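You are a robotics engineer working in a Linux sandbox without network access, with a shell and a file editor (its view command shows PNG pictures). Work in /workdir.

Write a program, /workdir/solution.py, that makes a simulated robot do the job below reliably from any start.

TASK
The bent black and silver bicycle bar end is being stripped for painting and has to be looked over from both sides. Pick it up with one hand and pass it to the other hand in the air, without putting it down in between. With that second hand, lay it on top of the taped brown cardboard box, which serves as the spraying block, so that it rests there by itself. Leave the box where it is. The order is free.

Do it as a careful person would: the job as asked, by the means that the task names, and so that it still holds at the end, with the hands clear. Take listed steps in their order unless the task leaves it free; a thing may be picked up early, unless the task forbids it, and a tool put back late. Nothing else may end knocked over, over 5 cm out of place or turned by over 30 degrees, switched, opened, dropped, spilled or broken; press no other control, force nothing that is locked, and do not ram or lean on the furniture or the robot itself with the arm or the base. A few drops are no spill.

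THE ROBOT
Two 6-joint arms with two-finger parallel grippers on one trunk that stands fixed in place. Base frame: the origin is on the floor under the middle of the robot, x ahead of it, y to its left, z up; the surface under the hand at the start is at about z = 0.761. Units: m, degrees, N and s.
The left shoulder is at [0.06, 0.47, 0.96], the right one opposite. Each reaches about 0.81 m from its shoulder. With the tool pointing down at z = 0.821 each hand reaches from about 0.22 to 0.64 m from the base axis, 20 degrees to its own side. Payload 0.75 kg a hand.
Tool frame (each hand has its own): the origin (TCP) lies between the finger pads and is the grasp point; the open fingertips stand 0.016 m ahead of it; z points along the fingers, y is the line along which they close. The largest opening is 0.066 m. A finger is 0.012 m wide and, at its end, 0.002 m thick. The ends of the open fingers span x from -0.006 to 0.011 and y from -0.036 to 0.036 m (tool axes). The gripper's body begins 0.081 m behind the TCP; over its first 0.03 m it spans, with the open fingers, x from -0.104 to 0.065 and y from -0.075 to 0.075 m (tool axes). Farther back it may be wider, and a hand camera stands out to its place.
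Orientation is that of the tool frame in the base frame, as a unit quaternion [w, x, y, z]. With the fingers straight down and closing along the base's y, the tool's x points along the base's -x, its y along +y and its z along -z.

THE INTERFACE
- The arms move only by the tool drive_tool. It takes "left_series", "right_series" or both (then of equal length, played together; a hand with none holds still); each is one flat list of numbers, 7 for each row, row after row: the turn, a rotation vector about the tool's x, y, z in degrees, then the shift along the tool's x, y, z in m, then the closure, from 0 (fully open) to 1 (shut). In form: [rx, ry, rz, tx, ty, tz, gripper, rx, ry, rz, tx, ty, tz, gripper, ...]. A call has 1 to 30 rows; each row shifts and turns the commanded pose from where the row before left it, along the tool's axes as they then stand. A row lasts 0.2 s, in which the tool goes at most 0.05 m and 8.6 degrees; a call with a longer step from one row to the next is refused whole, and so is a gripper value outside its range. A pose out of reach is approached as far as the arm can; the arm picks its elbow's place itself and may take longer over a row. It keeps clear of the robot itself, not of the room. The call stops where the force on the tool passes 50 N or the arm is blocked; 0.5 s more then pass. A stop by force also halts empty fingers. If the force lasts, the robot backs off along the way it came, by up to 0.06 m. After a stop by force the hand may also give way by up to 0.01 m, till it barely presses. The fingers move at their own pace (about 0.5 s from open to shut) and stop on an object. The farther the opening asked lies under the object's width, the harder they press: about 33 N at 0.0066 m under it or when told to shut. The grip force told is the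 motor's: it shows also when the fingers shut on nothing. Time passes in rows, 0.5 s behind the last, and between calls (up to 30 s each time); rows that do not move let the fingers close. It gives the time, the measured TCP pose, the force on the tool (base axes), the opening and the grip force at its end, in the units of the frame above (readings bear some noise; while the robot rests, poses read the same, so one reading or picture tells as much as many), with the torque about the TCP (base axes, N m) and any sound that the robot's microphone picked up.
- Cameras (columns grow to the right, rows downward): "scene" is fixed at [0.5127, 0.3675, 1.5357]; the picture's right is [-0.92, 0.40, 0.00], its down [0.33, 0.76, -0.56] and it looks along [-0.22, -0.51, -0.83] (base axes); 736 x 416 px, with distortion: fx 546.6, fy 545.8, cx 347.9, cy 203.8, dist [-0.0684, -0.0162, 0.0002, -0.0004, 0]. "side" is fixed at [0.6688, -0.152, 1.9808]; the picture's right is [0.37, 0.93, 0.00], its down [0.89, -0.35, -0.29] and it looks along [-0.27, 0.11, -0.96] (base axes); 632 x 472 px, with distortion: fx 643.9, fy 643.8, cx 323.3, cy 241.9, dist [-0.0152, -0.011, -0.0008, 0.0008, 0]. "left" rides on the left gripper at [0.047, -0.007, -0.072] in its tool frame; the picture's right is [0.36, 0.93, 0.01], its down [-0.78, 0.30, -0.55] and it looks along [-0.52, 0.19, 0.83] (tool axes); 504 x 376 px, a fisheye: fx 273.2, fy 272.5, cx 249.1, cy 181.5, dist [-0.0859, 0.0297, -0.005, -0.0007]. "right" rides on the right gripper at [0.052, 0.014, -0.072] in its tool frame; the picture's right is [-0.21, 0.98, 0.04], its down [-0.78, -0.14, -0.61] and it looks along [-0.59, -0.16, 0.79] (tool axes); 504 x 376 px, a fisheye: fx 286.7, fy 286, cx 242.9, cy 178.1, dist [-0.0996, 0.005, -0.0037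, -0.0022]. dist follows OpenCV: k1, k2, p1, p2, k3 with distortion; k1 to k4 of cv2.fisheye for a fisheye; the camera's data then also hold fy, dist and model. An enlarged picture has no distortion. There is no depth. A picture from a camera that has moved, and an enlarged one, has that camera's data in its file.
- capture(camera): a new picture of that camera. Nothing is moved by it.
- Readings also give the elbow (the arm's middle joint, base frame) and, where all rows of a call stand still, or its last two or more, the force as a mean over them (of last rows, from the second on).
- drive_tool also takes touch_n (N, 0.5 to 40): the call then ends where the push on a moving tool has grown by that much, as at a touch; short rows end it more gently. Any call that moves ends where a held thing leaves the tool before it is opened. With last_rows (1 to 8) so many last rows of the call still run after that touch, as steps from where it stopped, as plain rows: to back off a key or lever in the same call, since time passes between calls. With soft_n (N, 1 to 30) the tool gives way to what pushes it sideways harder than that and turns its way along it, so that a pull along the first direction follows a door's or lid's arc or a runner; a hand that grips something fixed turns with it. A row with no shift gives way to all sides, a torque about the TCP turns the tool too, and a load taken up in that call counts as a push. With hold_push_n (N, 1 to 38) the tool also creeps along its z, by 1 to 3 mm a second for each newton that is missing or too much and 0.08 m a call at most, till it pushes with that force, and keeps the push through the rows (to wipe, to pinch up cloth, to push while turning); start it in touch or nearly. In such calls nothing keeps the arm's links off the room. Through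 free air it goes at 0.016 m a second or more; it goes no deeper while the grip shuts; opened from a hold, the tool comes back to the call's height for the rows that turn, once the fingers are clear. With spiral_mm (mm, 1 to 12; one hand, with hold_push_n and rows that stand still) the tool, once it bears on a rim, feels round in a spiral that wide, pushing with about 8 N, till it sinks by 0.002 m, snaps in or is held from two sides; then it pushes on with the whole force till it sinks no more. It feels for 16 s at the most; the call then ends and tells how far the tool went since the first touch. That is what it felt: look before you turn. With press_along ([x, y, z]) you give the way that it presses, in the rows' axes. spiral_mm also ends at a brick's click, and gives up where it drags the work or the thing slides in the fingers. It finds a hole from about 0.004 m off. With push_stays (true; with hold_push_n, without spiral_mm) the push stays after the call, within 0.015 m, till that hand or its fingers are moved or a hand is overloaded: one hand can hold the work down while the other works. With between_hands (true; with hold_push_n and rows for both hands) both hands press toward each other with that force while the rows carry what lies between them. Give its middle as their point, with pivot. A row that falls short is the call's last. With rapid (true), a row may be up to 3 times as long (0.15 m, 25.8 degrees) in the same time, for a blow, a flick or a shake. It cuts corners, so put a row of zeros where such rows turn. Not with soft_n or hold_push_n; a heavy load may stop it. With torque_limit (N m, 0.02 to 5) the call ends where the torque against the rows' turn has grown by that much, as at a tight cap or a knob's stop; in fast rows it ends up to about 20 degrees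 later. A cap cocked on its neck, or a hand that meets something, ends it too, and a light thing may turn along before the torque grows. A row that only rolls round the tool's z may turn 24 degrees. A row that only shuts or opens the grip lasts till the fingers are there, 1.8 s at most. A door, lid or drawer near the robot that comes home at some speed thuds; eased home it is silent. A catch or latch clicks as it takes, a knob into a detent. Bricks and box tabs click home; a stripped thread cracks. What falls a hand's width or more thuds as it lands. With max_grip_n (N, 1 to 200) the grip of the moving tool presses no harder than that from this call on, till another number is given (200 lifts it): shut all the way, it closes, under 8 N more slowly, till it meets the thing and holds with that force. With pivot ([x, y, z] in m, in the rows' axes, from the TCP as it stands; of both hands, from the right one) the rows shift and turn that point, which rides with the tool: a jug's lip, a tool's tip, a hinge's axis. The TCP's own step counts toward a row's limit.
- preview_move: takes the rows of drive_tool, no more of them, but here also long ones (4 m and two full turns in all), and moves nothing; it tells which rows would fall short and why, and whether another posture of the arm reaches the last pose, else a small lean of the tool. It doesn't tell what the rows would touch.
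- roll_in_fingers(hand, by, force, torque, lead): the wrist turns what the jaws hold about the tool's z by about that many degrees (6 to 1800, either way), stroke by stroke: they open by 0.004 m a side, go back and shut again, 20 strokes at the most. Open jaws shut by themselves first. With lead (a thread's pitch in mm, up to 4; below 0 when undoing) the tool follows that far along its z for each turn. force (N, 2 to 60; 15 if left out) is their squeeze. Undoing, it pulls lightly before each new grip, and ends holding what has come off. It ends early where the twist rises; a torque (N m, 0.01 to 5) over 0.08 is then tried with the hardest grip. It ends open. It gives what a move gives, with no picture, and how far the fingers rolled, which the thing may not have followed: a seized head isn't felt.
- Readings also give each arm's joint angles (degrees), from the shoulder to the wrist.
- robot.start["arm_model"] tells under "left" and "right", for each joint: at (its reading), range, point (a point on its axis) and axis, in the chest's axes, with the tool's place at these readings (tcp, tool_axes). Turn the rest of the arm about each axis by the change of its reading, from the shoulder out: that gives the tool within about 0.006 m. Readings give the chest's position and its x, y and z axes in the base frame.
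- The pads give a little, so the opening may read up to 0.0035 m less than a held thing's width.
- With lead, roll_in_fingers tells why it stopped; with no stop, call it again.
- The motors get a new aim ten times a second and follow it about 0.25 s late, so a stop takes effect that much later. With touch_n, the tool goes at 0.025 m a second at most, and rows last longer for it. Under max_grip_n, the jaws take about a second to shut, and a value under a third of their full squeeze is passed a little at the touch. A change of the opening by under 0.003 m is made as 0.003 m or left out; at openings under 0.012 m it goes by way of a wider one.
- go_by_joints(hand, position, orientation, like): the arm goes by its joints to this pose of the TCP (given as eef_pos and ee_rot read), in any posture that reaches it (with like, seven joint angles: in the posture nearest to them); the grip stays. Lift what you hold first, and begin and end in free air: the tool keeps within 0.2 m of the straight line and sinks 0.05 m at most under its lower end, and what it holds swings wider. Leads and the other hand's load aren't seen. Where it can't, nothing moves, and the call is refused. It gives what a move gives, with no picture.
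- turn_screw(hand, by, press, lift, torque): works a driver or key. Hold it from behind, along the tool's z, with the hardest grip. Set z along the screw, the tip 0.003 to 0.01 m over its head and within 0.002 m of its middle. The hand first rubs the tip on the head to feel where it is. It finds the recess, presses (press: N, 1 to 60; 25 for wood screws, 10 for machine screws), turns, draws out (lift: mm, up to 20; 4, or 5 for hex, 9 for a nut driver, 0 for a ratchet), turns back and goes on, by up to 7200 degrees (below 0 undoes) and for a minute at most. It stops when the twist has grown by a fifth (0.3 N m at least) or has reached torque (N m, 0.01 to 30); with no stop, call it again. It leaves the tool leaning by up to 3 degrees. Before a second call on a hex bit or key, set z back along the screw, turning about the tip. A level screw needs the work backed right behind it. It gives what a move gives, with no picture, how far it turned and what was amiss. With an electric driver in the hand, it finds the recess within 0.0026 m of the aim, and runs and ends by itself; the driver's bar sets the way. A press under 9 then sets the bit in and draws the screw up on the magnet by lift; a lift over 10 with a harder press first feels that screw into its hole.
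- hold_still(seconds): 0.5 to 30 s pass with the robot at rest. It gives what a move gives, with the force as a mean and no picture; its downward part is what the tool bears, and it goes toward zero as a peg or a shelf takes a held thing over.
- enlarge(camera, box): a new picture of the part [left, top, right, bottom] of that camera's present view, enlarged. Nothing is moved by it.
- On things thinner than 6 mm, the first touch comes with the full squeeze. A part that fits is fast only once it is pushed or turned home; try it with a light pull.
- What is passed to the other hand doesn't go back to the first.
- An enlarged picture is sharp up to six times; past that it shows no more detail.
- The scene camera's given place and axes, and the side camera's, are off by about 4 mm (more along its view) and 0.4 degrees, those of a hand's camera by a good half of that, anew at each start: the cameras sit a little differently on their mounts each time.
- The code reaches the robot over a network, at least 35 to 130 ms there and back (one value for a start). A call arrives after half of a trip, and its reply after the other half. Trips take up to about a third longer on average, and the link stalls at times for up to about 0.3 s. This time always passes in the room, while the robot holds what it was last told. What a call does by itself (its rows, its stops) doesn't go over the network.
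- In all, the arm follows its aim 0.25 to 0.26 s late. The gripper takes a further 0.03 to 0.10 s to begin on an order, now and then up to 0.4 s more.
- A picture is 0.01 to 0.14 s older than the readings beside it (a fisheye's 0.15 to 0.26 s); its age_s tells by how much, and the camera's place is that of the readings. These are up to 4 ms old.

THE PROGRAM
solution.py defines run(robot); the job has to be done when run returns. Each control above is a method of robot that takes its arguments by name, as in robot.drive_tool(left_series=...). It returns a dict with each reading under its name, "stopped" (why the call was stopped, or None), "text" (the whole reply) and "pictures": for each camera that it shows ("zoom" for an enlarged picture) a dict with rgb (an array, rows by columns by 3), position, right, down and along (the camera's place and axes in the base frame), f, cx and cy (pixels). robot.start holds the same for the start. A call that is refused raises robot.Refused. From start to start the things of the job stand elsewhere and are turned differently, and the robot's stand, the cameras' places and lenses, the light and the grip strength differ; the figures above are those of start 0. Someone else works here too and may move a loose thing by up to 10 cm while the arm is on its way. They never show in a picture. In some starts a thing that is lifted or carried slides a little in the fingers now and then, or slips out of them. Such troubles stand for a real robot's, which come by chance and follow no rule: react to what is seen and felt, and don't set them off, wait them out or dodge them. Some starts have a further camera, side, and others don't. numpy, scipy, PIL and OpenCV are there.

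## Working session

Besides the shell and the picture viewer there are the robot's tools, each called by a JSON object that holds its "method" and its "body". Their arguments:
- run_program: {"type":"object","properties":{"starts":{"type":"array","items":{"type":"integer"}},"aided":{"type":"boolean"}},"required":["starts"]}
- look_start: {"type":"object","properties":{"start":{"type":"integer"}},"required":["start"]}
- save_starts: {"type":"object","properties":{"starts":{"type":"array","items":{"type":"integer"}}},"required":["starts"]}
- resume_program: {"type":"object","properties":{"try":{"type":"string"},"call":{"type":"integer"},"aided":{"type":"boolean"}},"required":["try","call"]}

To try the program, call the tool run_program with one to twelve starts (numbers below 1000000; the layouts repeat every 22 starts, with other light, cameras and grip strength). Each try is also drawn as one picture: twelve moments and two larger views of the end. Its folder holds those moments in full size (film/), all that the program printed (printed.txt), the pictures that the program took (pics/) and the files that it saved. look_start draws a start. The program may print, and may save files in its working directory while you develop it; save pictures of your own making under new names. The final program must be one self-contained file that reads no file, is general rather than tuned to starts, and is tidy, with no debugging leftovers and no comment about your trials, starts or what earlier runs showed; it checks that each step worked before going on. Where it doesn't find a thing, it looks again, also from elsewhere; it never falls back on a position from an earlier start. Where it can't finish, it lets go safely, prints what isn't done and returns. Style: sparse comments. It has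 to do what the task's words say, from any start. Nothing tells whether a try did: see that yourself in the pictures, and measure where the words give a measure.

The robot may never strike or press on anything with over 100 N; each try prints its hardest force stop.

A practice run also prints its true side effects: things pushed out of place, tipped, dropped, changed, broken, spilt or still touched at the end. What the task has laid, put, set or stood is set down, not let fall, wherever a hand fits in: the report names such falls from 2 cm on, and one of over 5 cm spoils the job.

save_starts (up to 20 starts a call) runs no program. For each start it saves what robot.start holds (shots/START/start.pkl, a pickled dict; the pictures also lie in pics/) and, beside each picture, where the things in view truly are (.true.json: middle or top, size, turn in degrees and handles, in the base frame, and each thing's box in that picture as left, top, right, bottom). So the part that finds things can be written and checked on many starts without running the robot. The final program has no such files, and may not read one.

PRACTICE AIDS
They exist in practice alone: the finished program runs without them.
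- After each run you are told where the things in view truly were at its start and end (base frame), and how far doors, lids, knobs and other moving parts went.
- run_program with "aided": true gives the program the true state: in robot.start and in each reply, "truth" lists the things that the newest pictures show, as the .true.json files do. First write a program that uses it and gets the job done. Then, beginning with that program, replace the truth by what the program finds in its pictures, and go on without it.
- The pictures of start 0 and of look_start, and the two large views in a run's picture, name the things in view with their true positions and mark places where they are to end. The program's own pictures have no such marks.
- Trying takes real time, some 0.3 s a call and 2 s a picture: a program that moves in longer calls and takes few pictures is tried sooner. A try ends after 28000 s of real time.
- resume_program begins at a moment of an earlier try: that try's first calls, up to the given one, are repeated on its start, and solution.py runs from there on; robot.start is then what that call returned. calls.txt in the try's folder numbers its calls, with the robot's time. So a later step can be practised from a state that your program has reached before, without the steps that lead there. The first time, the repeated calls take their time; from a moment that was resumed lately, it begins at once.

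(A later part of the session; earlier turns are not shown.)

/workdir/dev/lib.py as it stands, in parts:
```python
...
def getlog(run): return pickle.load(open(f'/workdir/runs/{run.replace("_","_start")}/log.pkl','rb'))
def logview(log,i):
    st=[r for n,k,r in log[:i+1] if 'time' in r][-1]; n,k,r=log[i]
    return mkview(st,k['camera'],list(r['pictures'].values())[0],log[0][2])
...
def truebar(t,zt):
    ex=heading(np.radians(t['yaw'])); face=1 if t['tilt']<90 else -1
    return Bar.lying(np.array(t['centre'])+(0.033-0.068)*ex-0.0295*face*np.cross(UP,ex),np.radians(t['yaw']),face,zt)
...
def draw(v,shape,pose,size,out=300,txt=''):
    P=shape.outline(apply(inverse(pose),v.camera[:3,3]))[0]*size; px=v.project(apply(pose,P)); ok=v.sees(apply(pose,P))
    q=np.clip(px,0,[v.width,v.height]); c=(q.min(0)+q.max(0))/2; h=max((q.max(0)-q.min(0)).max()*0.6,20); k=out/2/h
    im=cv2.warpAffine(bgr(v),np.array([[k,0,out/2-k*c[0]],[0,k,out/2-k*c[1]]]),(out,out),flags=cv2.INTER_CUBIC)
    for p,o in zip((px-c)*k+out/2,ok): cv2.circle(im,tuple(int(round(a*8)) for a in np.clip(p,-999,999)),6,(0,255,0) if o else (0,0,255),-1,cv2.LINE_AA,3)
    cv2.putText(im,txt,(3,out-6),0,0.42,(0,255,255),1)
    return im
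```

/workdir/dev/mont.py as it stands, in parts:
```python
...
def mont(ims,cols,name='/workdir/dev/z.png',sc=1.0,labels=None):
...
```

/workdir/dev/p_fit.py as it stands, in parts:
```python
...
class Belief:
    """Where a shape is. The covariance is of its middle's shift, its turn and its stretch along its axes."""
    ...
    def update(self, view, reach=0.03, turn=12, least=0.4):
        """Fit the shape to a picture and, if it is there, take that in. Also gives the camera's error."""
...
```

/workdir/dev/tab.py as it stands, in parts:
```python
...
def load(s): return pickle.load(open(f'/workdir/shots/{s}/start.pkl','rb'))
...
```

```bash
cd /workdir; cat dev/p_view.py dev/p_fit.py
```

```text
# ----------------------------------------------------------------- pictures

# Sections of a finger: tool z, least and greatest tool x, thickness.
FINGER = np.array([[0.019, -0.007, 0.007, 0.004], [0.0, -0.012, 0.012, 0.011], [-0.02, -0.018, 0.017, 0.019],
                   [-0.038, -0.022, 0.030, 0.030], [-0.05, -0.024, 0.033, 0.034], [-0.075, -0.026, 0.033, 0.05]])


def sample(image, pixels, outside=0.0):
    """Bilinear values at an array of pixels of any shape."""
    flat = pixels.reshape(-1, 2).astype(np.float32)
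    padded = np.concatenate([flat, np.zeros((-len(flat) % 512, 2), np.float32)]).reshape(-1, 512, 2)
    values = cv2.remap(image, padded, None, cv2.INTER_LINEAR, borderValue=(outside,) * 4)
    return values.reshape(-1, *image.shape[2:])[:len(flat)].reshape(pixels.shape[:-1] + image.shape[2:])


def camera_pose(picture):
    return frame(axes(np.array(picture["right"]), picture["along"]), picture["position"])


class View:
    """A picture with its camera; for a hand camera also the tool pose, and the fingers masked out."""

    def __init__(self, name, picture, mount=None, gap=None, error=np.zeros(6)):
        self.name, self.picture = name, picture
        self.camera = camera_pose(picture)
        self.tool = None if mount is None else self.camera @ inverse(mount)
        self.pivot = (self.camera if mount is None else self.tool)[:3, 3]
        self.error = error
        self.doubt = np.diag(np.repeat([0.005, np.radians(0.45)] if mount is None else [0.004, np.radians(3.5)], 3) ** 2)
        self.rgb = np.asarray(picture["rgb"], np.float32)
        self.log = cv2.GaussianBlur(np.log(self.rgb + 20.0), (0, 0), 0.8)
        self.height, self.width = self.rgb.shape[:2]
        free = np.zeros((self.height, self.width), np.uint8)
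        free[3:-3, 3:-3] = 1
        if mount is not None:
            self.mask_hand(free, gap)
        self.free = free.astype(np.float32)

    def mask_hand(self, free, gap):
        steps = np.linspace(0, 1, 6)
        for side in (-1, 1):
            grid = [[[[low + (high - low) * u, side * (gap / 2 - 0.0015 + thick * v), z] for v in steps]
                     for u in steps] for z, low, high, thick in FINGER]
            pixels = np.round(self.project(apply(self.tool, grid))).astype(np.int32)
            for i, j, k in np.ndindex(len(FINGER) - 1, 5, 5):
                cv2.fillConvexPoly(free, cv2.convexHull(pixels[i:i + 2, j:j + 2, k:k + 2].reshape(-1, 2)), 0)
        rows, cols = np.indices(free.shape)
        radius = np.hypot(cols - self.picture["cx"], rows - self.picture["cy"]).astype(int)
        lit = np.bincount(radius.ravel(), (self.rgb.max(2) > 14).ravel()) / np.maximum(np.bincount(radius.ravel()), 1)
        free[radius > np.flatnonzero(np.r_[True, lit > 0.15]).max() - 7] = 0

    def project(self, points):
        p = self.picture
        local = (points - self.camera[:3, 3]) @ self.camera[:3, :3]
        xy, z = local[..., :2], local[..., 2]
        r = np.linalg.norm(xy, axis=-1) + 1e-9
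        if p.get("model") == "fisheye":
            angle = np.arctan2(r, z)
            square = np.minimum(angle, 1.3) ** 2
            xy = xy * (angle / r * np.polyval([*p["dist"][::-1], 1], square))[..., None]
        else:
            xy = xy / np.maximum(z, 1e-3)[..., None]
            if p.get("dist") is not None:
                k1, k2, p1, p2, k3 = p["dist"]
                x, y = np.moveaxis(np.clip(xy, -2, 2), -1, 0)
                square = np.minimum(x * x + y * y, 1.3)
                xy = xy * np.polyval([k3, k2, k1, 1], square)[..., None] + np.stack(
                    [2 * p1 * x * y + p2 * (square + 2 * x * x), p1 * (square + 2 * y * y) + 2 * p2 * x * y], -1)
        return np.clip(xy * [p["f"], p.get("fy", p["f"])] + [p["cx"], p["cy"]], -5000, 5000)

    def sees(self, points):
        return sample(self.free, self.project(points)) > 0.99

    def colours(self, points):
        return sample(self.log, self.project(points))[self.sees(points)]

    @cached_property
    def bench_colour(self):
        """The commonest light tint in the work area."""
        plan = Plan(self, np.r_[WORK_AREA[0], BENCH_Z], (0.15, 0.5), 0.006)
        colours = plan.log[plan.free] if plan.free.sum() > 100 else self.log.reshape(-1, 3)
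        colours = colours[colours[:, 2] >= np.percentile(colours[:, 2], 65)]
        return np.median(colours, axis=0)


# ------------------------------------------------------------------- shapes

def dot(a, b):
    return np.sum(a * b, axis=-1, keepdims=True)


def tube_sides(centres, tangents, radius, eye):
    """Points and outward normals where the lines of sight graze a tube."""
    to_eye = eye - centres
    to_eye = to_eye - tangents * dot(to_eye, tangents)
    lean = np.minimum(radius / np.linalg.norm(to_eye, axis=1, keepdims=True), 0.99)
    across = np.cross(tangents, unit(to_eye)) * np.sqrt(1 - lean ** 2)
    normals = np.vstack([lean * unit(to_eye) + across, lean * unit(to_eye) - across])
    along = np.broadcast_to(tangents, centres.shape)
    return np.vstack([centres, centres]) + radius * normals, np.vstack([along, along]), normals


def rim(centre, axis, radius, eye, count):
    """The part of a cylinder's end rim that lies on its outline."""
    angles = np.arange(count)[:, None] * 2 * np.pi / count
    u = unit(np.cross(axis, [1.0, 0.0, 0.0]))
    radial = u * np.cos(angles) + np.cross(axis, u) * np.sin(angles)
    points = centre + radius * radial
    keep = (dot(eye - points, axis) * dot(eye - points, radial))[:, 0] < 0
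    return points[keep], np.cross(axis, radial[keep]), unit(radial[keep] + axis)


class Bar:
    """The bar end. Origin in the clamp ring, x along the black tube, y to the side of the silver leg."""

    tube, ring, ring_half, lug, lug_half, lug_at = 0.0111, 0.0165, 0.012, 0.0075, 0.008, -0.0225
    corner, leg, bend, bend_radius = np.array([0.114, 0.0, 0.0]), 0.075, np.radians(55), 0.04
    middle = np.array([0.065, 0.012, 0.0])
    sizes = [np.full(3, s) for s in (0.95, 1.0, 1.05)]

    @classmethod
    def spine(cls):
        lead = cls.bend_radius * np.tan(cls.bend / 2)
        start, arc = cls.corner[0] - lead, cls.bend_radius * cls.bend
        s = np.linspace(0.02, start + arc + cls.leg - lead - 0.003, 42)[:, None]
        angle = np.clip((s - start) / cls.bend_radius, 0, cls.bend)
        tangents = np.hstack([np.cos(angle), np.sin(angle), 0 * s])
        centres = np.hstack([start + cls.bend_radius * np.sin(angle), cls.bend_radius * (1 - np.cos(angle)), 0 * s])
        return centres + tangents * (s - start - angle * cls.bend_radius), tangents

    @classmethod
    def depth(cls, points):
        """How far the points lie inside the part."""
        x, y, z = np.moveaxis(points, -1, 0)
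        u = (points - cls.corner) @ heading(cls.bend)
        v = (points - cls.corner) @ heading(cls.bend + np.pi / 2)
        return np.max([np.minimum(cls.tube - np.hypot(y, z), np.minimum(x, 0.095 - x)),
                       np.minimum(cls.tube - np.hypot(v, z), np.minimum(u - 0.02, cls.leg - u)),
                       np.minimum(cls.ring - np.hypot(x, z), cls.ring_half - np.abs(y)),
                       np.minimum(cls.lug - np.hypot(x - cls.lug_at, y), cls.lug_half - np.abs(z))], axis=0)

    @classmethod
    def outline(cls, eye):
        """Outline points seen from the eye, their tangents and normals, and whether they are black."""
        y, out = np.array([0.0, 1.0, 0.0]), heading(cls.bend)
        lug, tip = np.array([cls.lug_at, 0, 0]), cls.corner + cls.leg * out
        parts = [tube_sides(*cls.spine(), cls.tube, eye),
                 tube_sides(np.linspace(-0.011, 0.011, 8)[:, None] * y, y, cls.ring, eye),
                 tube_sides(lug + np.array([[-0.004], [0.004]]) * UP, UP, cls.lug, eye),
                 rim(tip, out, cls.tube, eye, 20)]
        for side in (-1, 1):
            parts += [rim(side * cls.ring_half * y, side * y, cls.ring, eye, 24),
                      rim(lug + side * cls.lug_half * UP, side * UP, cls.lug, eye, 18)]
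        points, tangents, normals = (np.vstack(p) for p in zip(*parts))
        rays = points + unit(eye - points) * np.linspace(-0.04, 0.04, 33)[:, None, None]
        keep = cls.depth(rays).max(0) < 0.0005
        black = (points[:, 0] < 0.088) | ((points - tip) @ out > -0.001)
        return points[keep], tangents[keep], normals[keep], black[keep]

    @classmethod
    def lying(cls, point, yaw, face, surface):
        """Its pose at rest with the middle of the black part over the point; face is 1 or -1."""
        R = axes(heading(yaw), face * UP) @ rot(face * np.radians([2.2, 2.9, 0.0]))
        return frame(R, np.r_[point[:2], surface + cls.ring] - 0.033 * heading(yaw))

    @classmethod
    def likeness(cls, view, pose):
        """From 0 to 1: is the tube dark, and the leg and the surroundings lighter?"""
        s = np.linspace(0, 1, 12)[:, None]
        y = np.array([0.0, 1.0, 0.0])
        black = np.vstack([s * [0.09, 0, 0] + [-0.01, d, 0] for d in (-0.007, -0.003, 0.003, 0.007)])
        leg = np.vstack([cls.corner + (0.02 + 0.045 * s) * heading(cls.bend) + d * y for d in (-0.008, 0, 0.008)])
        levels = []
        for points in (black, leg, np.vstack([black + 0.03 * y, black - 0.03 * y])):
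            values = view.colours(apply(pose, points))
            levels.append(np.median(values.mean(1)) if len(values) > 8 else np.nan)
        return float(np.prod(np.nan_to_num(np.clip((levels[1:] - levels[0]) / np.array([0.3, 0.4]), 0, 1), nan=1.0)))

    @staticmethod
    def candidates(view, surface, count=3):
        """Poses to try at the most striking dark strips of a picture."""
        plan = Plan(view, np.r_[WORK_AREA[0], surface + 0.013], WORK_AREA[1], 0.003)
        grey = np.minimum(plan.log.mean(2), np.percentile(plan.log.mean(2)[plan.free], 75))
        rows, cols = (np.indices((61, 61)) - 30) * plan.cell
        yaws, responses = np.radians(np.arange(0, 180, 7.5)), []
        for yaw in yaws:
            u, v = cols * np.cos(yaw) + rows * np.sin(yaw), rows * np.cos(yaw) - cols * np.sin(yaw)
            strip, left, right = (plan.mean(grey, (np.abs(u) < 0.058) & (np.abs(v - d) < 0.009)) for d in (0, -0.03, 0.03))
            responses.append(np.nan_to_num(np.minimum(left, right) - strip))
        for row, col in plan.peaks(np.max(responses, axis=0), count, 0.12):
            yaw = yaws[np.argmax([r[row, col] for r in responses])]
            for turn in (0, np.pi):
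                for face in (1, -1):
                    yield Bar.lying(plan.points[row, col], yaw + turn, face, surface), 15


class Box:
    """The carton at its usual size. Origin in the middle of its top, x along the tape."""

    size = np.array([0.157, 0.108, 0.07])
    middle = np.zeros(3)
    sizes = [np.array([a, b, 1.0]) for a in (0.93, 0.965, 1.0, 1.035, 1.07) for b in (0.93, 0.975, 1.02, 1.065)]

    @classmethod
    def outline(cls, eye):
        centre, basis = -cls.size * UP / 2, np.eye(3)
        parts = []
        for along, a, b in ((0, 1, 2), (1, 0, 2), (2, 0, 1)):
            run = np.linspace(-0.46, 0.46, int(cls.size[along] / 0.006))[:, None] * cls.size[along] * basis[along]
            for first in (-basis[a], basis[a]):
                for second in (-basis[b], basis[b]):
                    middle = centre + (first + second) * cls.size / 2
                    if max(unit(eye - middle) @ first, unit(eye - middle) @ second) > 0.12:
                        points = middle + run[::1 if second[2] > 0 else 2]
                        parts.append([points, *(np.tile(v, (len(points), 1)) for v in (basis[along], first + second))])
        points, tangents, normals = (np.vstack(p) for p in zip(*parts))
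        return points, tangents, normals, np.zeros(len(points), bool)

    @staticmethod
    def brown(colours, bench):
        red, green, blue = np.moveaxis(colours - bench, -1, 0)
        return (red - blue > 0.17) & (green - blue > 0.06) & (red - green > 0.04) & (red - green < 0.6) & (red > -0.9)

    @classmethod
    def likeness(cls, view, pose):
        """From 0 to 1: is the top brown, and the bench round it not?"""
        grid = np.stack(np.meshgrid(np.linspace(-1, 1, 21), np.linspace(-1, 1, 21), [0.0]), -1).reshape(-1, 3)
        out = np.abs(grid).max(1)
        top = view.colours(apply(pose, grid[out < 0.45] * cls.size))
        around = view.colours(apply(pose, (grid[out > 0.85] - UP / 2) * cls.size))
        if len(top) < 8 or len(around) < 8:
            return 0.0
        inside, outside = (cls.brown(c, view.bench_colour).mean() for c in (top, around))
        return float(np.clip((inside - outside) / 0.55, 0, 1))

    @staticmethod
    def candidates(view, surface, count=2):
        """Poses to try at the largest brown patches of a picture."""
        plan = Plan(view, np.r_[WORK_AREA[0], surface + Box.size[2]], WORK_AREA[1], 0.004)
        brown = Box.brown(cv2.GaussianBlur(plan.log, (0, 0), 1.0), view.bench_colour).astype(np.float32)
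        radius = np.hypot(*(np.indices((81, 81)) - 40)) * plan.cell
        response = plan.mean(brown, radius < 0.07) - 0.7 * np.nan_to_num(plan.mean(brown, np.abs(radius - 0.145) < 0.015))
        for row, col in plan.peaks(np.nan_to_num(response), count, 0.3):
            point = plan.points[row, col]
            slant = (point - view.camera[:3, 3]) / (view.camera[2, 3] - point[2]) * [1, 1, 0]
            yield frame(np.eye(3), point + slant * Box.size[2] / 2), 90


# ------------------------------------------------------------------ finding

class Plan:
    """A picture redrawn on a level plane, with columns along x and rows along y."""

    def __init__(self, view, centre, half, cell):
        nx, ny = (int(h / cell) for h in half)
        self.cell = cell
        self.points = centre + cell * np.stack(np.meshgrid(np.arange(-nx, nx + 1), np.arange(-ny, ny + 1), [0]), -1)[:, :, 0]
        pixels = view.project(self.points)
        shrink = cell * view.picture["f"] / np.linalg.norm(centre - view.camera[:3, 3])
        self.log = sample(cv2.GaussianBlur(view.log, (0, 0), 0.1 + 0.35 * shrink), pixels)
        self.free = sample(view.free, pixels) > 0.99

    def mean(self, values, window):
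        window = (window / window.sum()).astype(np.float32)
        share = cv2.filter2D(self.free.astype(np.float32), -1, window, borderType=cv2.BORDER_CONSTANT)
        total = cv2.filter2D((values * self.free).astype(np.float32), -1, window, borderType=cv2.BORDER_CONSTANT)
        return np.where(share > 0.55, total / np.maximum(share, 0.1), np.nan)

    def peaks(self, response, count, least):
        for _ in range(count):
            row, col = np.unravel_index(np.argmax(response), response.shape)
            if response[row, col] < least:
                return
            yield row, col
            response = np.where(np.linalg.norm(self.points - self.points[row, col], axis=2) < 0.06, 0, response)


def edge_strength(slope, black):
    """From 0 to 1, out of the outward slope of the log colours; black parts must get lighter outward."""
    light = slope.mean(-1)
    tint = 1.5 * np.linalg.norm(slope - light[..., None], axis=-1)
    size = np.where(black, 0.5 * np.maximum(light, -0.3 * light), np.hypot(light, tint))
    return size ** 2 / (size ** 2 + 0.035 ** 2)


def match(view, shape, pose, reach, turn):
    """Slide and turn the shape's outline over the picture; the best pose and its score."""
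    eye, centre = view.camera[:3, 3], apply(pose, shape.middle)
    plan = Plan(view, centre, (reach + 0.16,) * 2, 0.002)
    inner = cv2.erode(plan.free.astype(np.uint8), np.ones((3, 3), np.uint8)) > 0
    dy, dx = np.gradient(plan.log, axis=(0, 1))
    maps = [[cv2.GaussianBlur(np.where(inner, edge_strength(0.6 * (dx * c + dy * s), black), 0.2).astype(np.float32), (0, 0), 0.9)
             for c, s, _ in map(heading, np.arange(16) * np.pi / 8)] for black in (False, True)]
    n, mid = int(reach / plan.cell), len(inner) // 2
    far = 0.04 * np.sum((np.indices((2 * n + 1,) * 2) / n - 1) ** 2, axis=0)

    def cast(points):
        return (eye + (points - eye) * (centre[2] - eye[2]) / (points[:, 2:] - eye[2]) - centre)[:, :2] / plan.cell

    best = (-1.0, pose, np.ones(3))
    for yaw in np.radians(np.arange(-turn, turn + 1, 3)):
        turned = nudge(np.r_[0, 0, 0, 0, 0, yaw], centre) @ pose
        points, tangents, normals, black = shape.outline(apply(inverse(turned), eye))
        outward = outward_directions(lambda p: cast(apply(turned, p)), points, tangents, normals)
        bins = np.round(np.arctan2(outward[:, 1], outward[:, 0]) * 8 / np.pi).astype(int) % 16
        for size in shape.sizes:
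            sized = turned @ shift(*(shape.middle * (1 - size)))
            cells = np.clip(np.round(cast(apply(sized, points * size))), n - mid, mid - n).astype(int) + mid
            total = sum(maps[int(b)][k][y - n:y + n + 1, x - n:x + n + 1] for (x, y), k, b in zip(cells, bins, black))
            total = total / len(points) - far
            row, col = np.unravel_index(np.argmax(total), total.shape)
            if total[row, col] > best[0]:
                best = (total[row, col], shift((col - n) * plan.cell, (row - n) * plan.cell) @ sized, size)
    return best


def outward_directions(project, points, tangents, normals):
    pixels = project(points)
    across = unit((project(points + 0.001 * tangents) - pixels)[:, ::-1] * [1, -1])
    return across * np.where(dot(across, project(points + 0.001 * normals) - pixels) < 0, -1, 1)


def lever(arm):
    """How a point at this arm from the pivot moves with a shift and a small turn."""
    arm = np.asarray(arm)[..., None, :]
    turn = np.swapaxes(np.cross(np.eye(3), arm), -1, -2)
    return np.concatenate([np.broadcast_to(np.eye(3), turn.shape), turn], axis=-1)


class Belief:
    """Where a shape is. The covariance is of its middle's shift, its turn and its stretch along its axes."""

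    def __init__(self, shape, pose, metres, degrees, size=(1.0, 1.0, 1.0)):
        self.shape, self.pose, self.size = shape, pose, np.array(size)
        self.cov = np.diag(np.r_[np.broadcast_to(metres, 3), np.radians(np.broadcast_to(degrees, 3)), 0, 0, 0] ** 2)
        self.cov[6:, 6:] = 0.01 ** 2 if shape is Bar else 0.04 ** 2 * np.eye(3)
        self.scores = {}

    @property
    def middle(self):
        return apply(self.pose, self.shape.middle)

    def moved(self, x):
        return nudge(x, self.middle) @ self.pose, self.size + x[6:]

    def measure(self, view, x, tolerance):
        """Offsets in pixels from the outline to the nearest clear edges, their weights and their Jacobian."""
        pose, size = self.moved(x)
        points, tangents, normals, black = self.shape.outline(apply(inverse(pose), view.camera[:3, 3]))
        points = points * size
        world = apply(pose, points)
        pixels = view.project(world)
        outward = outward_directions(lambda p: view.project(apply(pose, p)), points, tangents, normals)
        gain = np.hstack([dot(view.project(world + 1e-4 * e) - pixels, outward) / 1e-4 for e in np.eye(3)])
        scale = np.linalg.norm(gain, axis=1, keepdims=True)
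        width = np.maximum(tolerance * scale, 1.2)
        span = int(min(3 * np.median(width), 40)) + 6
        offsets = np.arange(-span, span + 0.1, 0.5)
        sideways = outward[:, ::-1] * [1, -1] * np.clip(0.001 * scale, 1, 3)
        lines = pixels[:, None] + offsets[:, None] * outward[:, None]
        profile = np.mean([sample(view.log, lines + k * sideways[:, None]) for k in (-1, -0.5, 0, 0.5, 1)], axis=0)
        slope = np.gradient(profile, 0.5, axis=1)
        steep = np.linalg.norm(slope, axis=2)
        crest = (steep >= np.roll(steep, 1, 1)) & (steep >= np.roll(steep, -1, 1))
        sharp = 1 - np.minimum(np.roll(steep, 7, 1), np.roll(steep, -7, 1)) / (steep + 1e-6)
        strength = edge_strength(slope * np.clip(sharp, 0, 1)[..., None], black[:, None])
        merit = strength * crest * (sample(view.free, lines) > 0.99) * np.exp(-0.5 * (offsets / width) ** 2)
        seen = view.sees(world)
        jacobian = np.hstack([np.einsum("ni,nij->nj", gain, lever(world - apply(pose, self.shape.middle))),
                              (gain @ pose[:3, :3]) * points])
        return offsets[merit.argmax(1)][seen], merit.max(1)[seen], width[seen, 0], jacobian[seen], seen.mean()

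    def update(self, view, reach=0.03, turn=12, least=0.4):
        """Fit the shape to a picture and, if it is there, take that in. Also gives the camera's error."""
        link = np.zeros((9, 6))
        link[:3], link[3:6, 3:] = lever(self.middle - view.pivot), np.eye(3)
        mean, prior = link @ view.error, self.cov + link @ view.doubt @ link.T
        _, pose, size = match(view, self.shape, self.moved(mean)[0], reach, turn)
        x = np.r_[apply(pose, self.shape.middle) - self.middle, rotvec(pose[:3, :3] @ self.pose[:3, :3].T), size - self.size]
        for tolerance in (0.003, 0.003, 0.0025, 0.002, 0.002, 0.0015, 0.0015, 0.001, 0.001, 0.001):
            offsets, merit, width, jacobian, share = self.measure(view, x, tolerance)
            if share < 0.2:
                return False
            weighted = jacobian.T * merit / width ** 2
            information = weighted @ jacobian
            pull = np.linalg.solve(np.eye(9) + information @ prior, weighted @ offsets + information @ (x - mean))
            x = mean + prior @ pull
        score = merit.mean() * self.shape.likeness(view, self.moved(x)[0])
        self.last = (x, score, share, pull @ prior @ pull, self.moved(x))
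        if score < least or pull @ prior @ pull > 45:
            return False
        self.pose, self.size = self.moved(self.cov @ pull)
        self.cov = self.cov - self.cov @ np.linalg.solve(np.eye(9) + information @ prior, information) @ self.cov
        self.camera_error = view.error + view.doubt @ link.T @ pull
        self.scores[view.name] = score * share ** 0.5
        return True
```

```bash
cd /workdir; cat dev/lib.py dev/tab.py dev/mont.py dev/show.py dev/calls.py dev/t_fit.py dev/p_log.py dev/p_aided.py
```

```text
import sys,pickle,glob,time; sys.path.insert(0,'/workdir/dev')
from tab import truth,load
from mont import mont
import os
for _p in ('geom','view','fit','find'):
    if os.path.exists(f'/workdir/dev/p_{_p}.py'): exec(compile(open(f'/workdir/dev/p_{_p}.py').read(),f'/workdir/dev/p_{_p}.py','exec'))
np.set_printoptions(precision=4,suppress=True,linewidth=200)
def toolpose(st,h):
    w,x,y,z=st[h+'_ee_rot']; return frame(Rotation.from_quat([x,y,z,w]).as_matrix(),st[h+'_eef_pos'])
def mkview(st,name,pic,s0=None):
    s0=s0 or st
    return View(name,pic,inverse(toolpose(s0,name))@camera_pose(s0['pictures'][name]),st[name+'_finger_gap']) if name in('left','right') else View(name,pic)
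def startviews(s):
    st=load(s); return {c:mkview(st,c,p) for c,p in st['pictures'].items()}
def getlog(run): return pickle.load(open(f'/workdir/runs/{run.replace("_","_start")}/log.pkl','rb'))
def logview(log,i):
    st=[r for n,k,r in log[:i+1] if 'time' in r][-1]; n,k,r=log[i]
    return mkview(st,k['camera'],list(r['pictures'].values())[0],log[0][2])
def bgr(v,g=0.7): return (255*(v.rgb[...,::-1]/255)**g).astype('u1').copy()
def truebar(t,zt):
    ex=heading(np.radians(t['yaw'])); face=1 if t['tilt']<90 else -1
    return Bar.lying(np.array(t['centre'])+(0.033-0.068)*ex-0.0295*face*np.cross(UP,ex),np.radians(t['yaw']),face,zt)
def truebox(t): return frame(rot(np.radians(t['yaw'])*UP),[*t['centre'][:2],t['foot_top_z'][1]]),np.array(t['size'])/Box.size
def draw(v,shape,pose,size,out=300,txt=''):
    P=shape.outline(apply(inverse(pose),v.camera[:3,3]))[0]*size; px=v.project(apply(pose,P)); ok=v.sees(apply(pose,P))
    q=np.clip(px,0,[v.width,v.height]); c=(q.min(0)+q.max(0))/2; h=max((q.max(0)-q.min(0)).max()*0.6,20); k=out/2/h
    im=cv2.warpAffine(bgr(v),np.array([[k,0,out/2-k*c[0]],[0,k,out/2-k*c[1]]]),(out,out),flags=cv2.INTER_CUBIC)
    for p,o in zip((px-c)*k+out/2,ok): cv2.circle(im,tuple(int(round(a*8)) for a in np.clip(p,-999,999)),6,(0,255,0) if o else (0,0,255),-1,cv2.LINE_AA,3)
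    cv2.putText(im,txt,(3,out-6),0,0.42,(0,255,255),1)
    return im
import pickle,json,glob,os
import numpy as np
def truth(s):
    d={}
    for f in glob.glob(f'/workdir/shots/{s}/pics/*.true.json'):
        for t in json.load(open(f))['things']: d[t['name']]=t
    return d
def load(s): return pickle.load(open(f'/workdir/shots/{s}/start.pkl','rb'))
if __name__=='__main__':
  for s in sorted(map(int,os.listdir('/workdir/shots'))):
    d=truth(s); st=load(s)
    b=[v for k,v in d.items() if 'bar end' in k]; c=d.get('sanding disc carton')
    print(s,list(st['pictures']),[(x['name'],x['centre'],x['size'],x['yaw'],x['tilt'],x['foot_top_z']) for x in b])
    print('    ',c and (c['centre'],c['size'],c['yaw'],c['foot_top_z']), st['left_eef_pos'],st['right_eef_pos'], st['pictures']['scene']['position'])
    print('    ',[k for k in d])
import sys,cv2,numpy as np,glob
def mont(ims,cols,name='/workdir/dev/z.png',sc=1.0,labels=None):
    ims=[cv2.resize(i,None,fx=sc,fy=sc,interpolation=cv2.INTER_AREA) if sc!=1 else i.copy() for i in ims]
    h=max(i.shape[0] for i in ims); w=max(i.shape[1] for i in ims)
    rows=(len(ims)+cols-1)//cols
    out=np.zeros((rows*h,cols*w,3),np.uint8)
    for k,i in enumerate(ims):
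        if labels: cv2.putText(i,str(labels[k]),(5,16),0,0.5,(0,255,255),1)
        out[k//cols*h:k//cols*h+i.shape[0],k%cols*w:k%cols*w+i.shape[1]]=i
    cv2.imwrite(name,out)
if __name__=='__main__':
    run=glob.glob(f'/workdir/runs/{sys.argv[1]}*')[0]; cols=int(sys.argv[2]); sc=float(sys.argv[3])
    fs=[f for n in sys.argv[4:] for f in sorted(glob.glob(f'{run}/pics/{int(n):03d}_*.png'))]
    mont([cv2.imread(f) for f in fs],cols,sc=sc,labels=[f.split('/')[-1][:-4] for f in fs])
import sys,pickle,glob; sys.path.insert(0,'/workdir/dev')
from mont import *
cols=int(sys.argv[1]); sc=float(sys.argv[2]); ims=[]; lab=[]
for a in sys.argv[3:]:
    if '_' in a: run=a; log=pickle.load(open(f'/workdir/runs/{a.replace("_","_start")}/log.pkl','rb')); continue
    for c,p in log[int(a)][2]['pictures'].items(): ims.append(p['rgb'][...,::-1].copy()); lab.append(f'{run} {a} {c}')
mont(ims,cols,sc=sc,labels=lab)
import pickle,sys,glob,numpy as np
from scipy.spatial.transform import Rotation as Rot
np.set_printoptions(precision=1,suppress=True,linewidth=200)
log=pickle.load(open(glob.glob(f'/workdir/runs/{sys.argv[1]}*')[0]+'/log.pkl','rb'))
lo,hi=(int(sys.argv[2]),int(sys.argv[3])) if len(sys.argv)>2 else (0,999)
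prev=log[0][2]
for i,(n,k,r) in enumerate(log):
    if n=='drive_tool':
        for h in ('left','right'):
          if h+'_series' in k and lo<=i<=hi:
            rows=np.array(k[h+'_series']).reshape(-1,7); q=prev[h+'_ee_rot']; R=Rot.from_quat(q[1:]+q[:1]); d=np.zeros(3)
            for w in rows: d+=R.apply(w[3:6]); R=R*Rot.from_rotvec(w[:3],degrees=True)
            print(i,h[0],len(rows),'dt',round(r['time']-prev['time'],1),'cmd',1000*d,'got',1000*(np.array(r[h+'_eef_pos'])-prev[h+'_eef_pos']),r[h+'_eef_pos'],'F',r[h+'_contact_force'],r[h+'_finger_gap'],r[h+'_finger_force'],(r['stopped'] or '')[:70],r.get('heard',''))
    if 'time' in r: prev=r
from lib import *
ims=[]
for run in ('008_0','008_1','008_2','008_16','008_19','007_3'):
    log=getlog(run); T={t['name']:t for t in log[0][2]['truth']}; zt=T['sanding disc carton']['foot_top_z'][0]; B=truebar(T['left bar end'],zt)
    idx=[i for i,(n,k,r) in enumerate(log) if n=='enlarge'][2:4]+[i for i,(n,k,r) in enumerate(log) if n=='capture' and k['camera']=='left'][:3]
    for i in idx:
        v=logview(log,i); b=Belief(Bar,B,0.001,0.7); t=time.time(); ok=b.update(v,0.04); x,sc,sh,m,(P,sz)=b.last
        print(run,i,v.name,ok,'score %.2f share %.2f m %.1f'%(sc,sh,m),'err',np.round(b.camera_error*[1e3,1e3,1e3,57.3,57.3,57.3],1) if ok else '','size %.3f t %.2f'%(sz[0],time.time()-t))
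        ims.append(draw(v,Bar,P,sz,300,f'{run} {i} {v.name} {sc:.2f}'))
mont(ims[:15]+ims[15:20],5)


import pickle as _pk, traceback as _tb
np.set_printoptions(precision=4, suppress=True, linewidth=200)
_run = run
class _Log:
    def __init__(s, robot): s.r = robot; s.start = robot.start; s.Refused = robot.Refused; s.log = [('start', {}, robot.start)]
    def __getattr__(s, n):
        def f(**k):
            r = getattr(s.r, n)(**k); s.log.append((n, k, r))
            if r.get('stopped') or r.get('heard'): print('   #', len(s.log) - 1, (r.get('stopped') or '')[:110], r.get('heard') or '')
            return r
        return f
def run(robot):
    global _L
    _L = _Log(robot)
    import io, contextlib
    _o = io.StringIO()
    try:
        with contextlib.redirect_stdout(_o): _run(_L)
    except Exception: print(_tb.format_exc())
    _pk.dump(_L.log, open('log.pkl', 'wb'))
    open("out.txt", "w").write(_o.getvalue()); print("".join(_o.getvalue().splitlines(True)[-1:]))

class Job:
    def __init__(s, robot):
        s.robot=robot; s.state=dict(robot.start); s.truth={t['name']:t for t in robot.start['truth']}
        s.left,s.right=Arm(s,'left'),Arm(s,'right')
    def call(s,name,**k):
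        r=getattr(s.robot,name)(**k); s.state.update(r); s.truth.update({t['name']:t for t in r['truth']}); return r
    def rep(s,a,tag):
        P=a.pose; r=s.state; h=a.name
        print(len(_L.log)-1,tag,h,P[:3,3],'lag',np.round(1000*(P[:3,3]-a.aim[:3,3])),'F',r[h+'_contact_force'],'gap',a.gap,r[h+'_finger_force'])
    def look(s,*cams):
        for c in cams: s.call('capture',camera=c)
        b=s.truth['left bar end']; print('   look',len(_L.log)-1,b['centre'],b['yaw'],b['tilt'])
    def zoom(s,c,rad=0.15):
        for cam in ('scene','side'):
            if cam not in s.robot.start['pictures']: continue
            p=s.robot.start['pictures'][cam]; d=c-p['position']; z=d@p['along']; u=p['cx']+p['f']*d@p['right']/z; v=p['cy']+p['f']*d@p['down']/z; h=p['f']*rad/z
            Hh,W=p['rgb'].shape[:2]
            try: s.call('enlarge',camera=cam,box=[int(max(u-h,0)),int(max(v-h,0)),int(min(u+h,W)),int(min(v+h,Hh))])
            except s.robot.Refused as e: print('refused',e)
    def go(s,a,G,tag,**k):
        a.move(G,**k); a.settle(G); s.rep(a,tag)
    def sink(s,a,G):
        for _ in range(3):
            if a.pose[2,3]<G[2,3]+0.006: break
            a.step(G,stride=0.007)
    def touch(s,a,G):
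        hist=[]
        for _ in range(25):
            a.move(shift(z=-0.003)@a.aim); z=a.pose[2,3]; hist.append((z,s.state[a.name+'_contact_force'][2]))
            if len(hist)>2 and z<G[2,3]+0.016 and hist[-3][0]-z<0.0015 and hist[-1][1]>8: break
        print('   steps',' '.join(f'{1000*(z-G[2,3]):.1f}/{f:.0f}' for z,f in hist))
        a.move(shift(z=0.012)@a.aim); s.rep(a,'touch')
    def do(s):
        L,R=s.left,s.right
        b=s.truth['left bar end']; box=s.truth['sanding disc carton']; zt=box['foot_top_z'][0]; bc=np.array(box['centre'])
        down=axes(np.array([-1.,0,0]),-UP)
        if L.pose[1,3]<bc[1]+0.28: L.move(frame(down,[0.3,bc[1]+0.3,1.04]))
        s.go(R,frame(down,[max(bc[0]-0.1,0.26),bc[1],zt+0.27]),'boxlook'); s.look('right'); s.zoom(bc)
        fd=s.truth['filter door']
        H=np.array([fd['handles'][0][0]-0.17,np.clip(b['centre'][1],-0.05,0.05),zt+0.225])
        take=frame(axes(UP,[0,1,0]),H)
        wait=take.copy(); wait[1,3]=min(H[1]-0.2,b['centre'][1]-0.27)
        R.move(wait); s.rep(R,'wait')
        s.look('scene'); s.zoom(np.array(b['centre']))
        def grasp():
            b=s.truth['left bar end']
            a=np.radians(b['yaw']); ex=heading(a); ey=np.cross(UP,ex)
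            g=np.array(b['centre'])+(0.085-0.068)*ex-0.0295*ey; g[2]=zt+0.018
            sg=1 if ex[0]>0 else -1
            return L.within_roll(frame(axes(sg*ex,-UP),g)),sg
        G,sg=grasp()
        s.go(L,shift(z=0.14)@G@shift(x=0.02),'above'); s.look('left')
        G,sg=grasp()
        s.sink(L,shift(z=0.06)@G); s.rep(L,'near'); s.look('left')
        G,sg=grasp()
        s.sink(L,shift(z=0.025)@G); s.rep(L,'pre'); s.touch(L,G); print('   bench',zt,'touch-bench',L.pose[2,3]-zt)
        s.look('left')
        L.grip(1); s.rep(L,'grip')
        L.move(shift(z=0.16)@G); s.rep(L,'lift'); s.look('left')
        give=frame(axes(sg*UP,[0,-1,0]),H+[0,0.009,0.045])
        s.go(L,give,'give'); s.look('left')
        s.go(R,take@shift(x=0.07,z=-0.1),'standoff'); s.look('right'); s.zoom(H+[0,0,0.03])
        R.settle(take@shift(z=-0.045)); s.rep(R,'close'); s.look('right')
        R.settle(take,stride=0.008); s.rep(R,'in'); s.look('right','left')
        R.grip(1); s.rep(R,'grip'); s.rep(L,'')
        if not 0.017<R.gap<0.03: print('NO GRIP'); return
        L.grip(0); s.rep(R,'alone')
        L.move(give@shift(z=-0.15)); s.rep(R,'alone'); s.look('right')
        ex=heading(np.radians(box['yaw']+20))
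        if ex[0]<0: ex=-ex
        g=bc-0.035*ex-0.015*np.cross(-UP,ex); g[2]=box['foot_top_z'][1]+0.018
        G=R.within_roll(frame(axes(ex,-UP),g))
        M=G.copy(); M[:3,3]=[H[0]-0.02,H[1]-0.12,zt+0.2]
        R.move(M); s.rep(R,'turned'); s.look('right')
        s.go(R,shift(z=0.08)@G,'over'); s.look('right'); s.zoom(bc+[0,0,0.06],0.17)
        s.sink(R,shift(z=0.03)@G); s.rep(R,'pre'); s.look('right')
        s.touch(R,G); print('   touch-top',R.pose[2,3]-box['foot_top_z'][1]); s.look('right')
        z0=R.pose[2,3]
        for _ in range(10):
            R.move(shift(z=0.004)@R.aim)
            if R.pose[2,3]>z0+0.001: break
        s.rep(R,'back')
        R.grip(0.3); s.look('right')
        R.move(shift(z=0.12)@G); s.look('right'); s.zoom(bc)
def run(robot): Job(robot).do()
```

```bash
cd /workdir; cat shots/0/pics/*scene*.true.json | head -c 2500; echo; ls shots/0/pics; python3 - <<'E'
import sys; sys.path.insert(0,'dev')
from lib import *
for s in range(40): print(s,list(load(s)['pictures']),end='; ')
E
```

```text
{"time_s": 0.0, "things": [{"name": "left bar end", "centre": [0.436, 0.071, 0.775], "size": [0.196, 0.083, 0.033], "yaw": -78.0, "tilt": 4, "foot_top_z": [0.752, 0.798], "box": [266, 287, 374, 370]}, {"name": "sanding disc carton", "centre": [0.45, -0.161, 0.798], "size": [0.163, 0.11, 0.073], "yaw": -146.0, "tilt": 0, "foot_top_z": [0.761, 0.834], "box": [194, 142, 313, 263]}, {"name": "hand brush", "centre": [0.497, -0.395, 0.8], "size": [0.284, 0.036, 0.078], "yaw": 6.0, "tilt": 0, "foot_top_z": [0.761, 0.839], "handles": [[0.412, -0.404, 0.824]], "box": [115, 73, 263, 144]}, {"name": "pinch bolt", "centre": [0.39, 0.153, 0.782], "size": [0.009, 0.009, 0.023], "yaw": -78.0, "tilt": 4, "foot_top_z": [0.77, 0.794], "box": [366, 356, 372, 363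]}, {"name": "filter door", "centre": [0.698, -0.275, 0.963], "handles": [[0.655, -0.161, 0.963]], "moves": "turns", "axis": [0.0, 0.0, 1.0], "pivot": [0.715, -0.439, 0.961], "now": 0.0, "shut_open": [0.0, 110.0], "box": [11, 35, 108, 233]}, {"name": "extractor switch", "centre": [0.694, -0.395, 1.05], "handles": [[0.692, -0.395, 1.049]], "moves": "turns", "axis": [-0.1, 0.99, 0.0], "pivot": [0.715, -0.393, 1.06], "now": -0.0, "shut_open": [0.0, 50.0], "box": [9, 30, 32, 41]}, {"name": "filter cartridge", "centre": [0.758, -0.277, 0.943], "size": [0.076, 0.076, 0.09], "yaw": -84.0, "tilt": 0, "foot_top_z": [0.898, 0.988], "box": [39, 137, 52, 177]}, {"name": "dust drawer", "centre": [0.738, -0.279, 0.833], "handles": [[0.668, -0.286, 0.846]], "moves": "slides", "axis": [-0.99, -0.1, 0.0], "now": 0.0, "shut_open": [0.0, 0.09], "box": [53, 100, 120, 266]}, {"name": "polishing mop", "centre": [0.541, 0.233, 0.784], "size": [0.082, 0.082, 0.046], "yaw": -115.0, "tilt": 0, "foot_top_z": [0.761, 0.807], "box": [277, 431, 303, 435]}, {"name": "steel plate", "centre": [0.561, -0.573, 0.763], "size": [0.12, 0.04, 0.005], "yaw": -75.0, "tilt": 0, "foot_top_z": [0.761, 0.766], "box": [126, 58, 170, 99]}]}
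000_left.json
000_left.png
000_left.true.json
000_right.json
000_right.png
000_right.true.json
000_scene.json
000_scene.png
000_scene.true.json
000_side.json
000_side.png
000_side.true.json
0 ['scene', 'right', 'left', 'side']; 1 ['scene', 'right', 'left', 'side']; 2 ['scene', 'right', 'left', 'side']; 3 ['scene', 'right', 'left', 'side']; 4 ['scene', 'right', 'left', 'side']; 5 ['scene', 'right', 'left', 'side']; 6 ['scene', 'right', 'left', 'side']; 7 ['scene', 'right', 'left', 'side']; 8 ['scene', 'right', 'left', 'side']; 9 ['scene', 'right', 'left', 'side']; 10 ['scene', 'right', 'left', 'side']; 11 ['scene', 'right', 'left', 'side']; 12 ['scene', 'right', 'left', 'side']; 13 ['scene', 'right', 'left', 'side']; 14 ['scene', 'right', 'left', 'side']; 15 ['scene', 'right', 'left', 'side']; 16 ['scene', 'right', 'left', 'side']; 17 ['scene', 'right', 'left', 'side']; 18 ['scene', 'right', 'left', 'side']; 19 ['scene', 'right', 'left', 'side']; 20 ['scene', 'right', 'left', 'side']; 21 ['scene', 'right', 'left', 'side']; 22 ['scene', 'right', 'left', 'side']; 23 ['scene', 'right', 'left', 'side']; 24 ['scene', 'right', 'left', 'side']; 25 ['scene', 'right', 'left', 'side']; 26 ['scene', 'right', 'left', 'side']; 27 ['scene', 'right', 'left', 'side']; 28 ['scene', 'right', 'left', 'side']; 29 ['scene', 'right', 'left', 'side']; 30 ['scene', 'right', 'left', 'side']; 31 ['scene', 'right', 'left', 'side']; 32 ['scene', 'right', 'left', 'side']; 33 ['scene', 'right', 'left', 'side']; 34 ['scene', 'right', 'left', 'side']; 35 ['scene', 'right', 'left', 'side']; 36 ['scene', 'right', 'left', 'side']; 37 ['scene', 'right', 'left', 'side']; 38 ['scene', 'right', 'left', 'side']; 39 ['scene', 'right', 'left', 'side']; 
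```

View /workdir/start0/pics/000_scene.png

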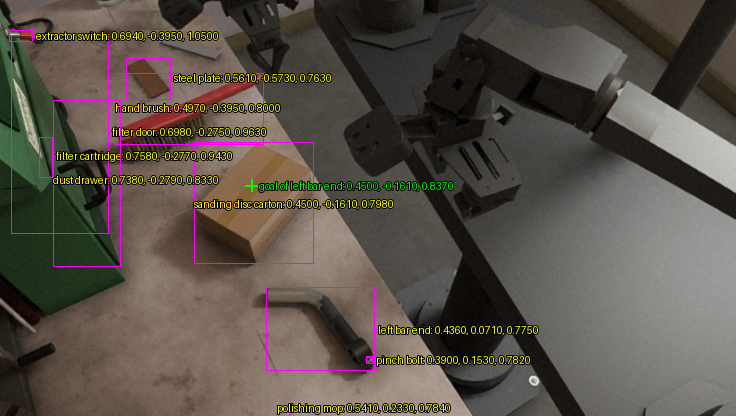

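View /workdir/dev/z.png

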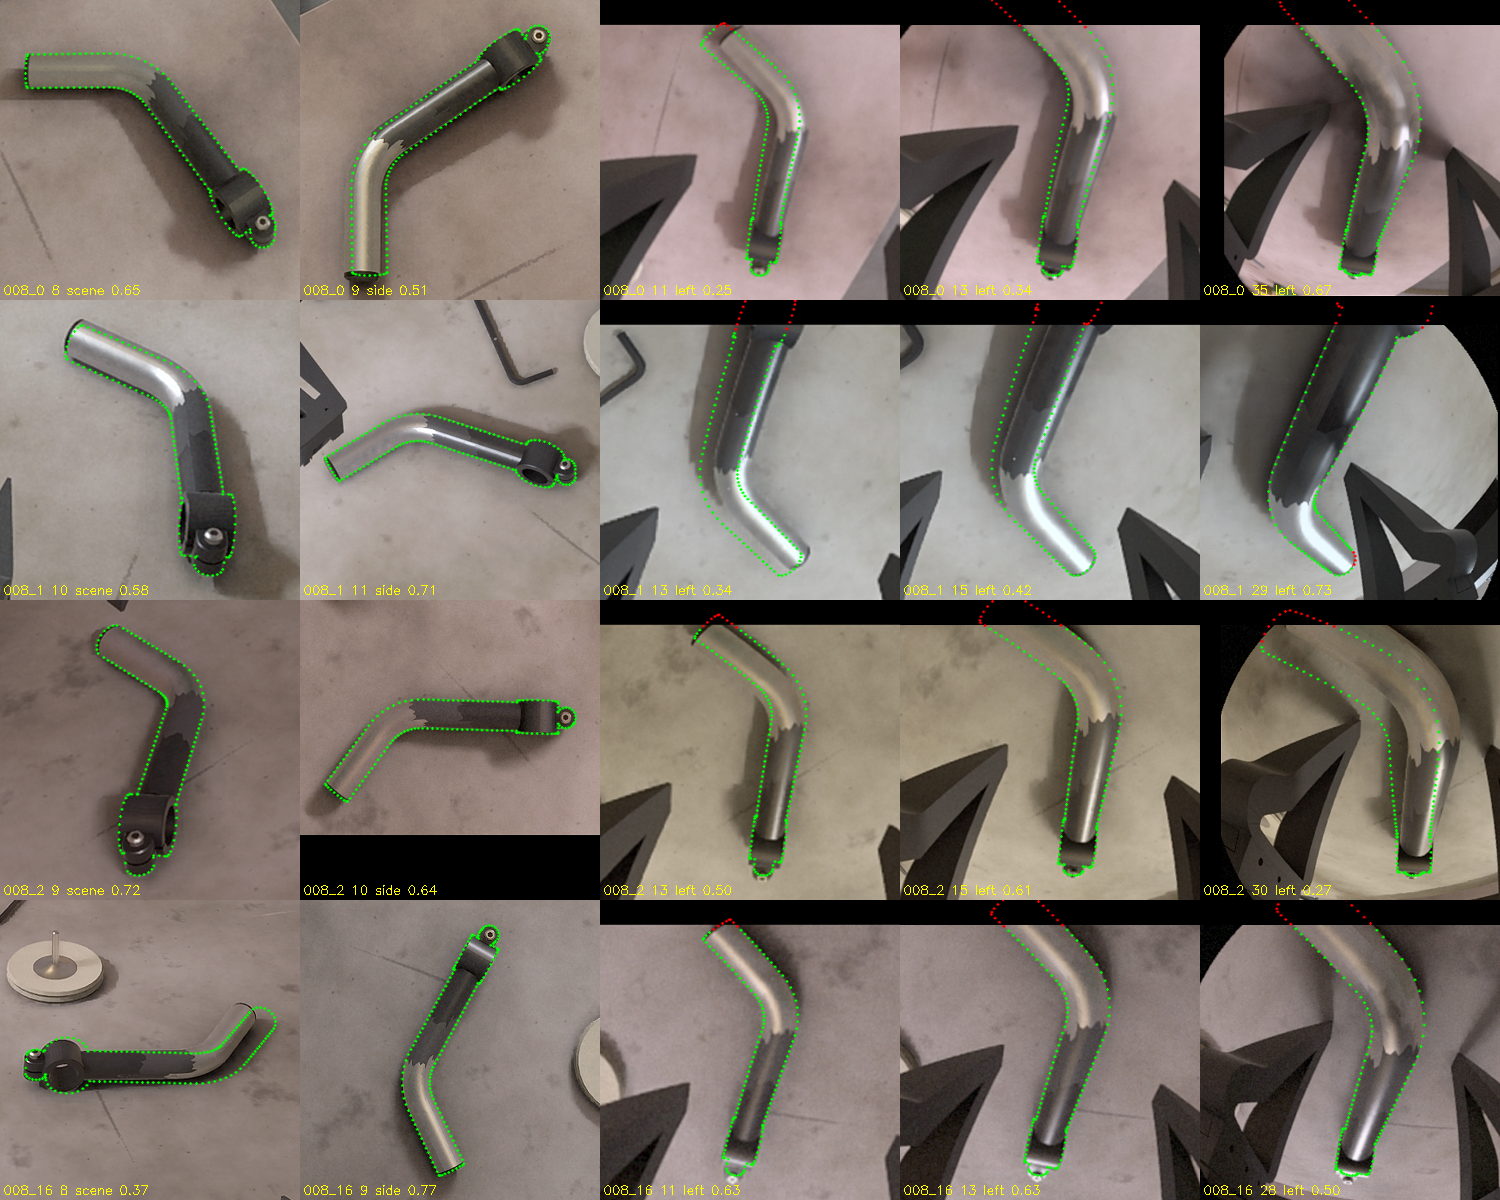

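```bash
cd /workdir; cat > dev/t_cal.py <<'E'
from lib import *
data=[]
for run in ('008_0','008_1','008_2','008_7','008_8','008_11','008_16','008_19','007_3','007_5'):
    log=getlog(run); T={t['name']:t for t in log[0][2]['truth']}; zt=T['sanding disc carton']['foot_top_z'][0]; B=truebar(T['left bar end'],zt)
    idx=[i for i,(n,k,r) in enumerate(log) if n=='enlarge'][2:4]
    for i in idx:
        v=logview(log,i); b=Belief(Bar,B,0.001,0.7); ok=b.update(v,0.04); x,sc,sh,m,(P,sz)=b.last
        if sc>0.6 and sh>0.9: data.append((v,P,sz,run,i,sc))
print(len(data))
mont([draw(v,Bar,P,sz,520,f'{r} {i} {sc:.2f} {sz[0]:.3f}') for v,P,sz,r,i,sc in data[:6]],3)
E
python3 dev/t_cal.py
```

```text
12
```

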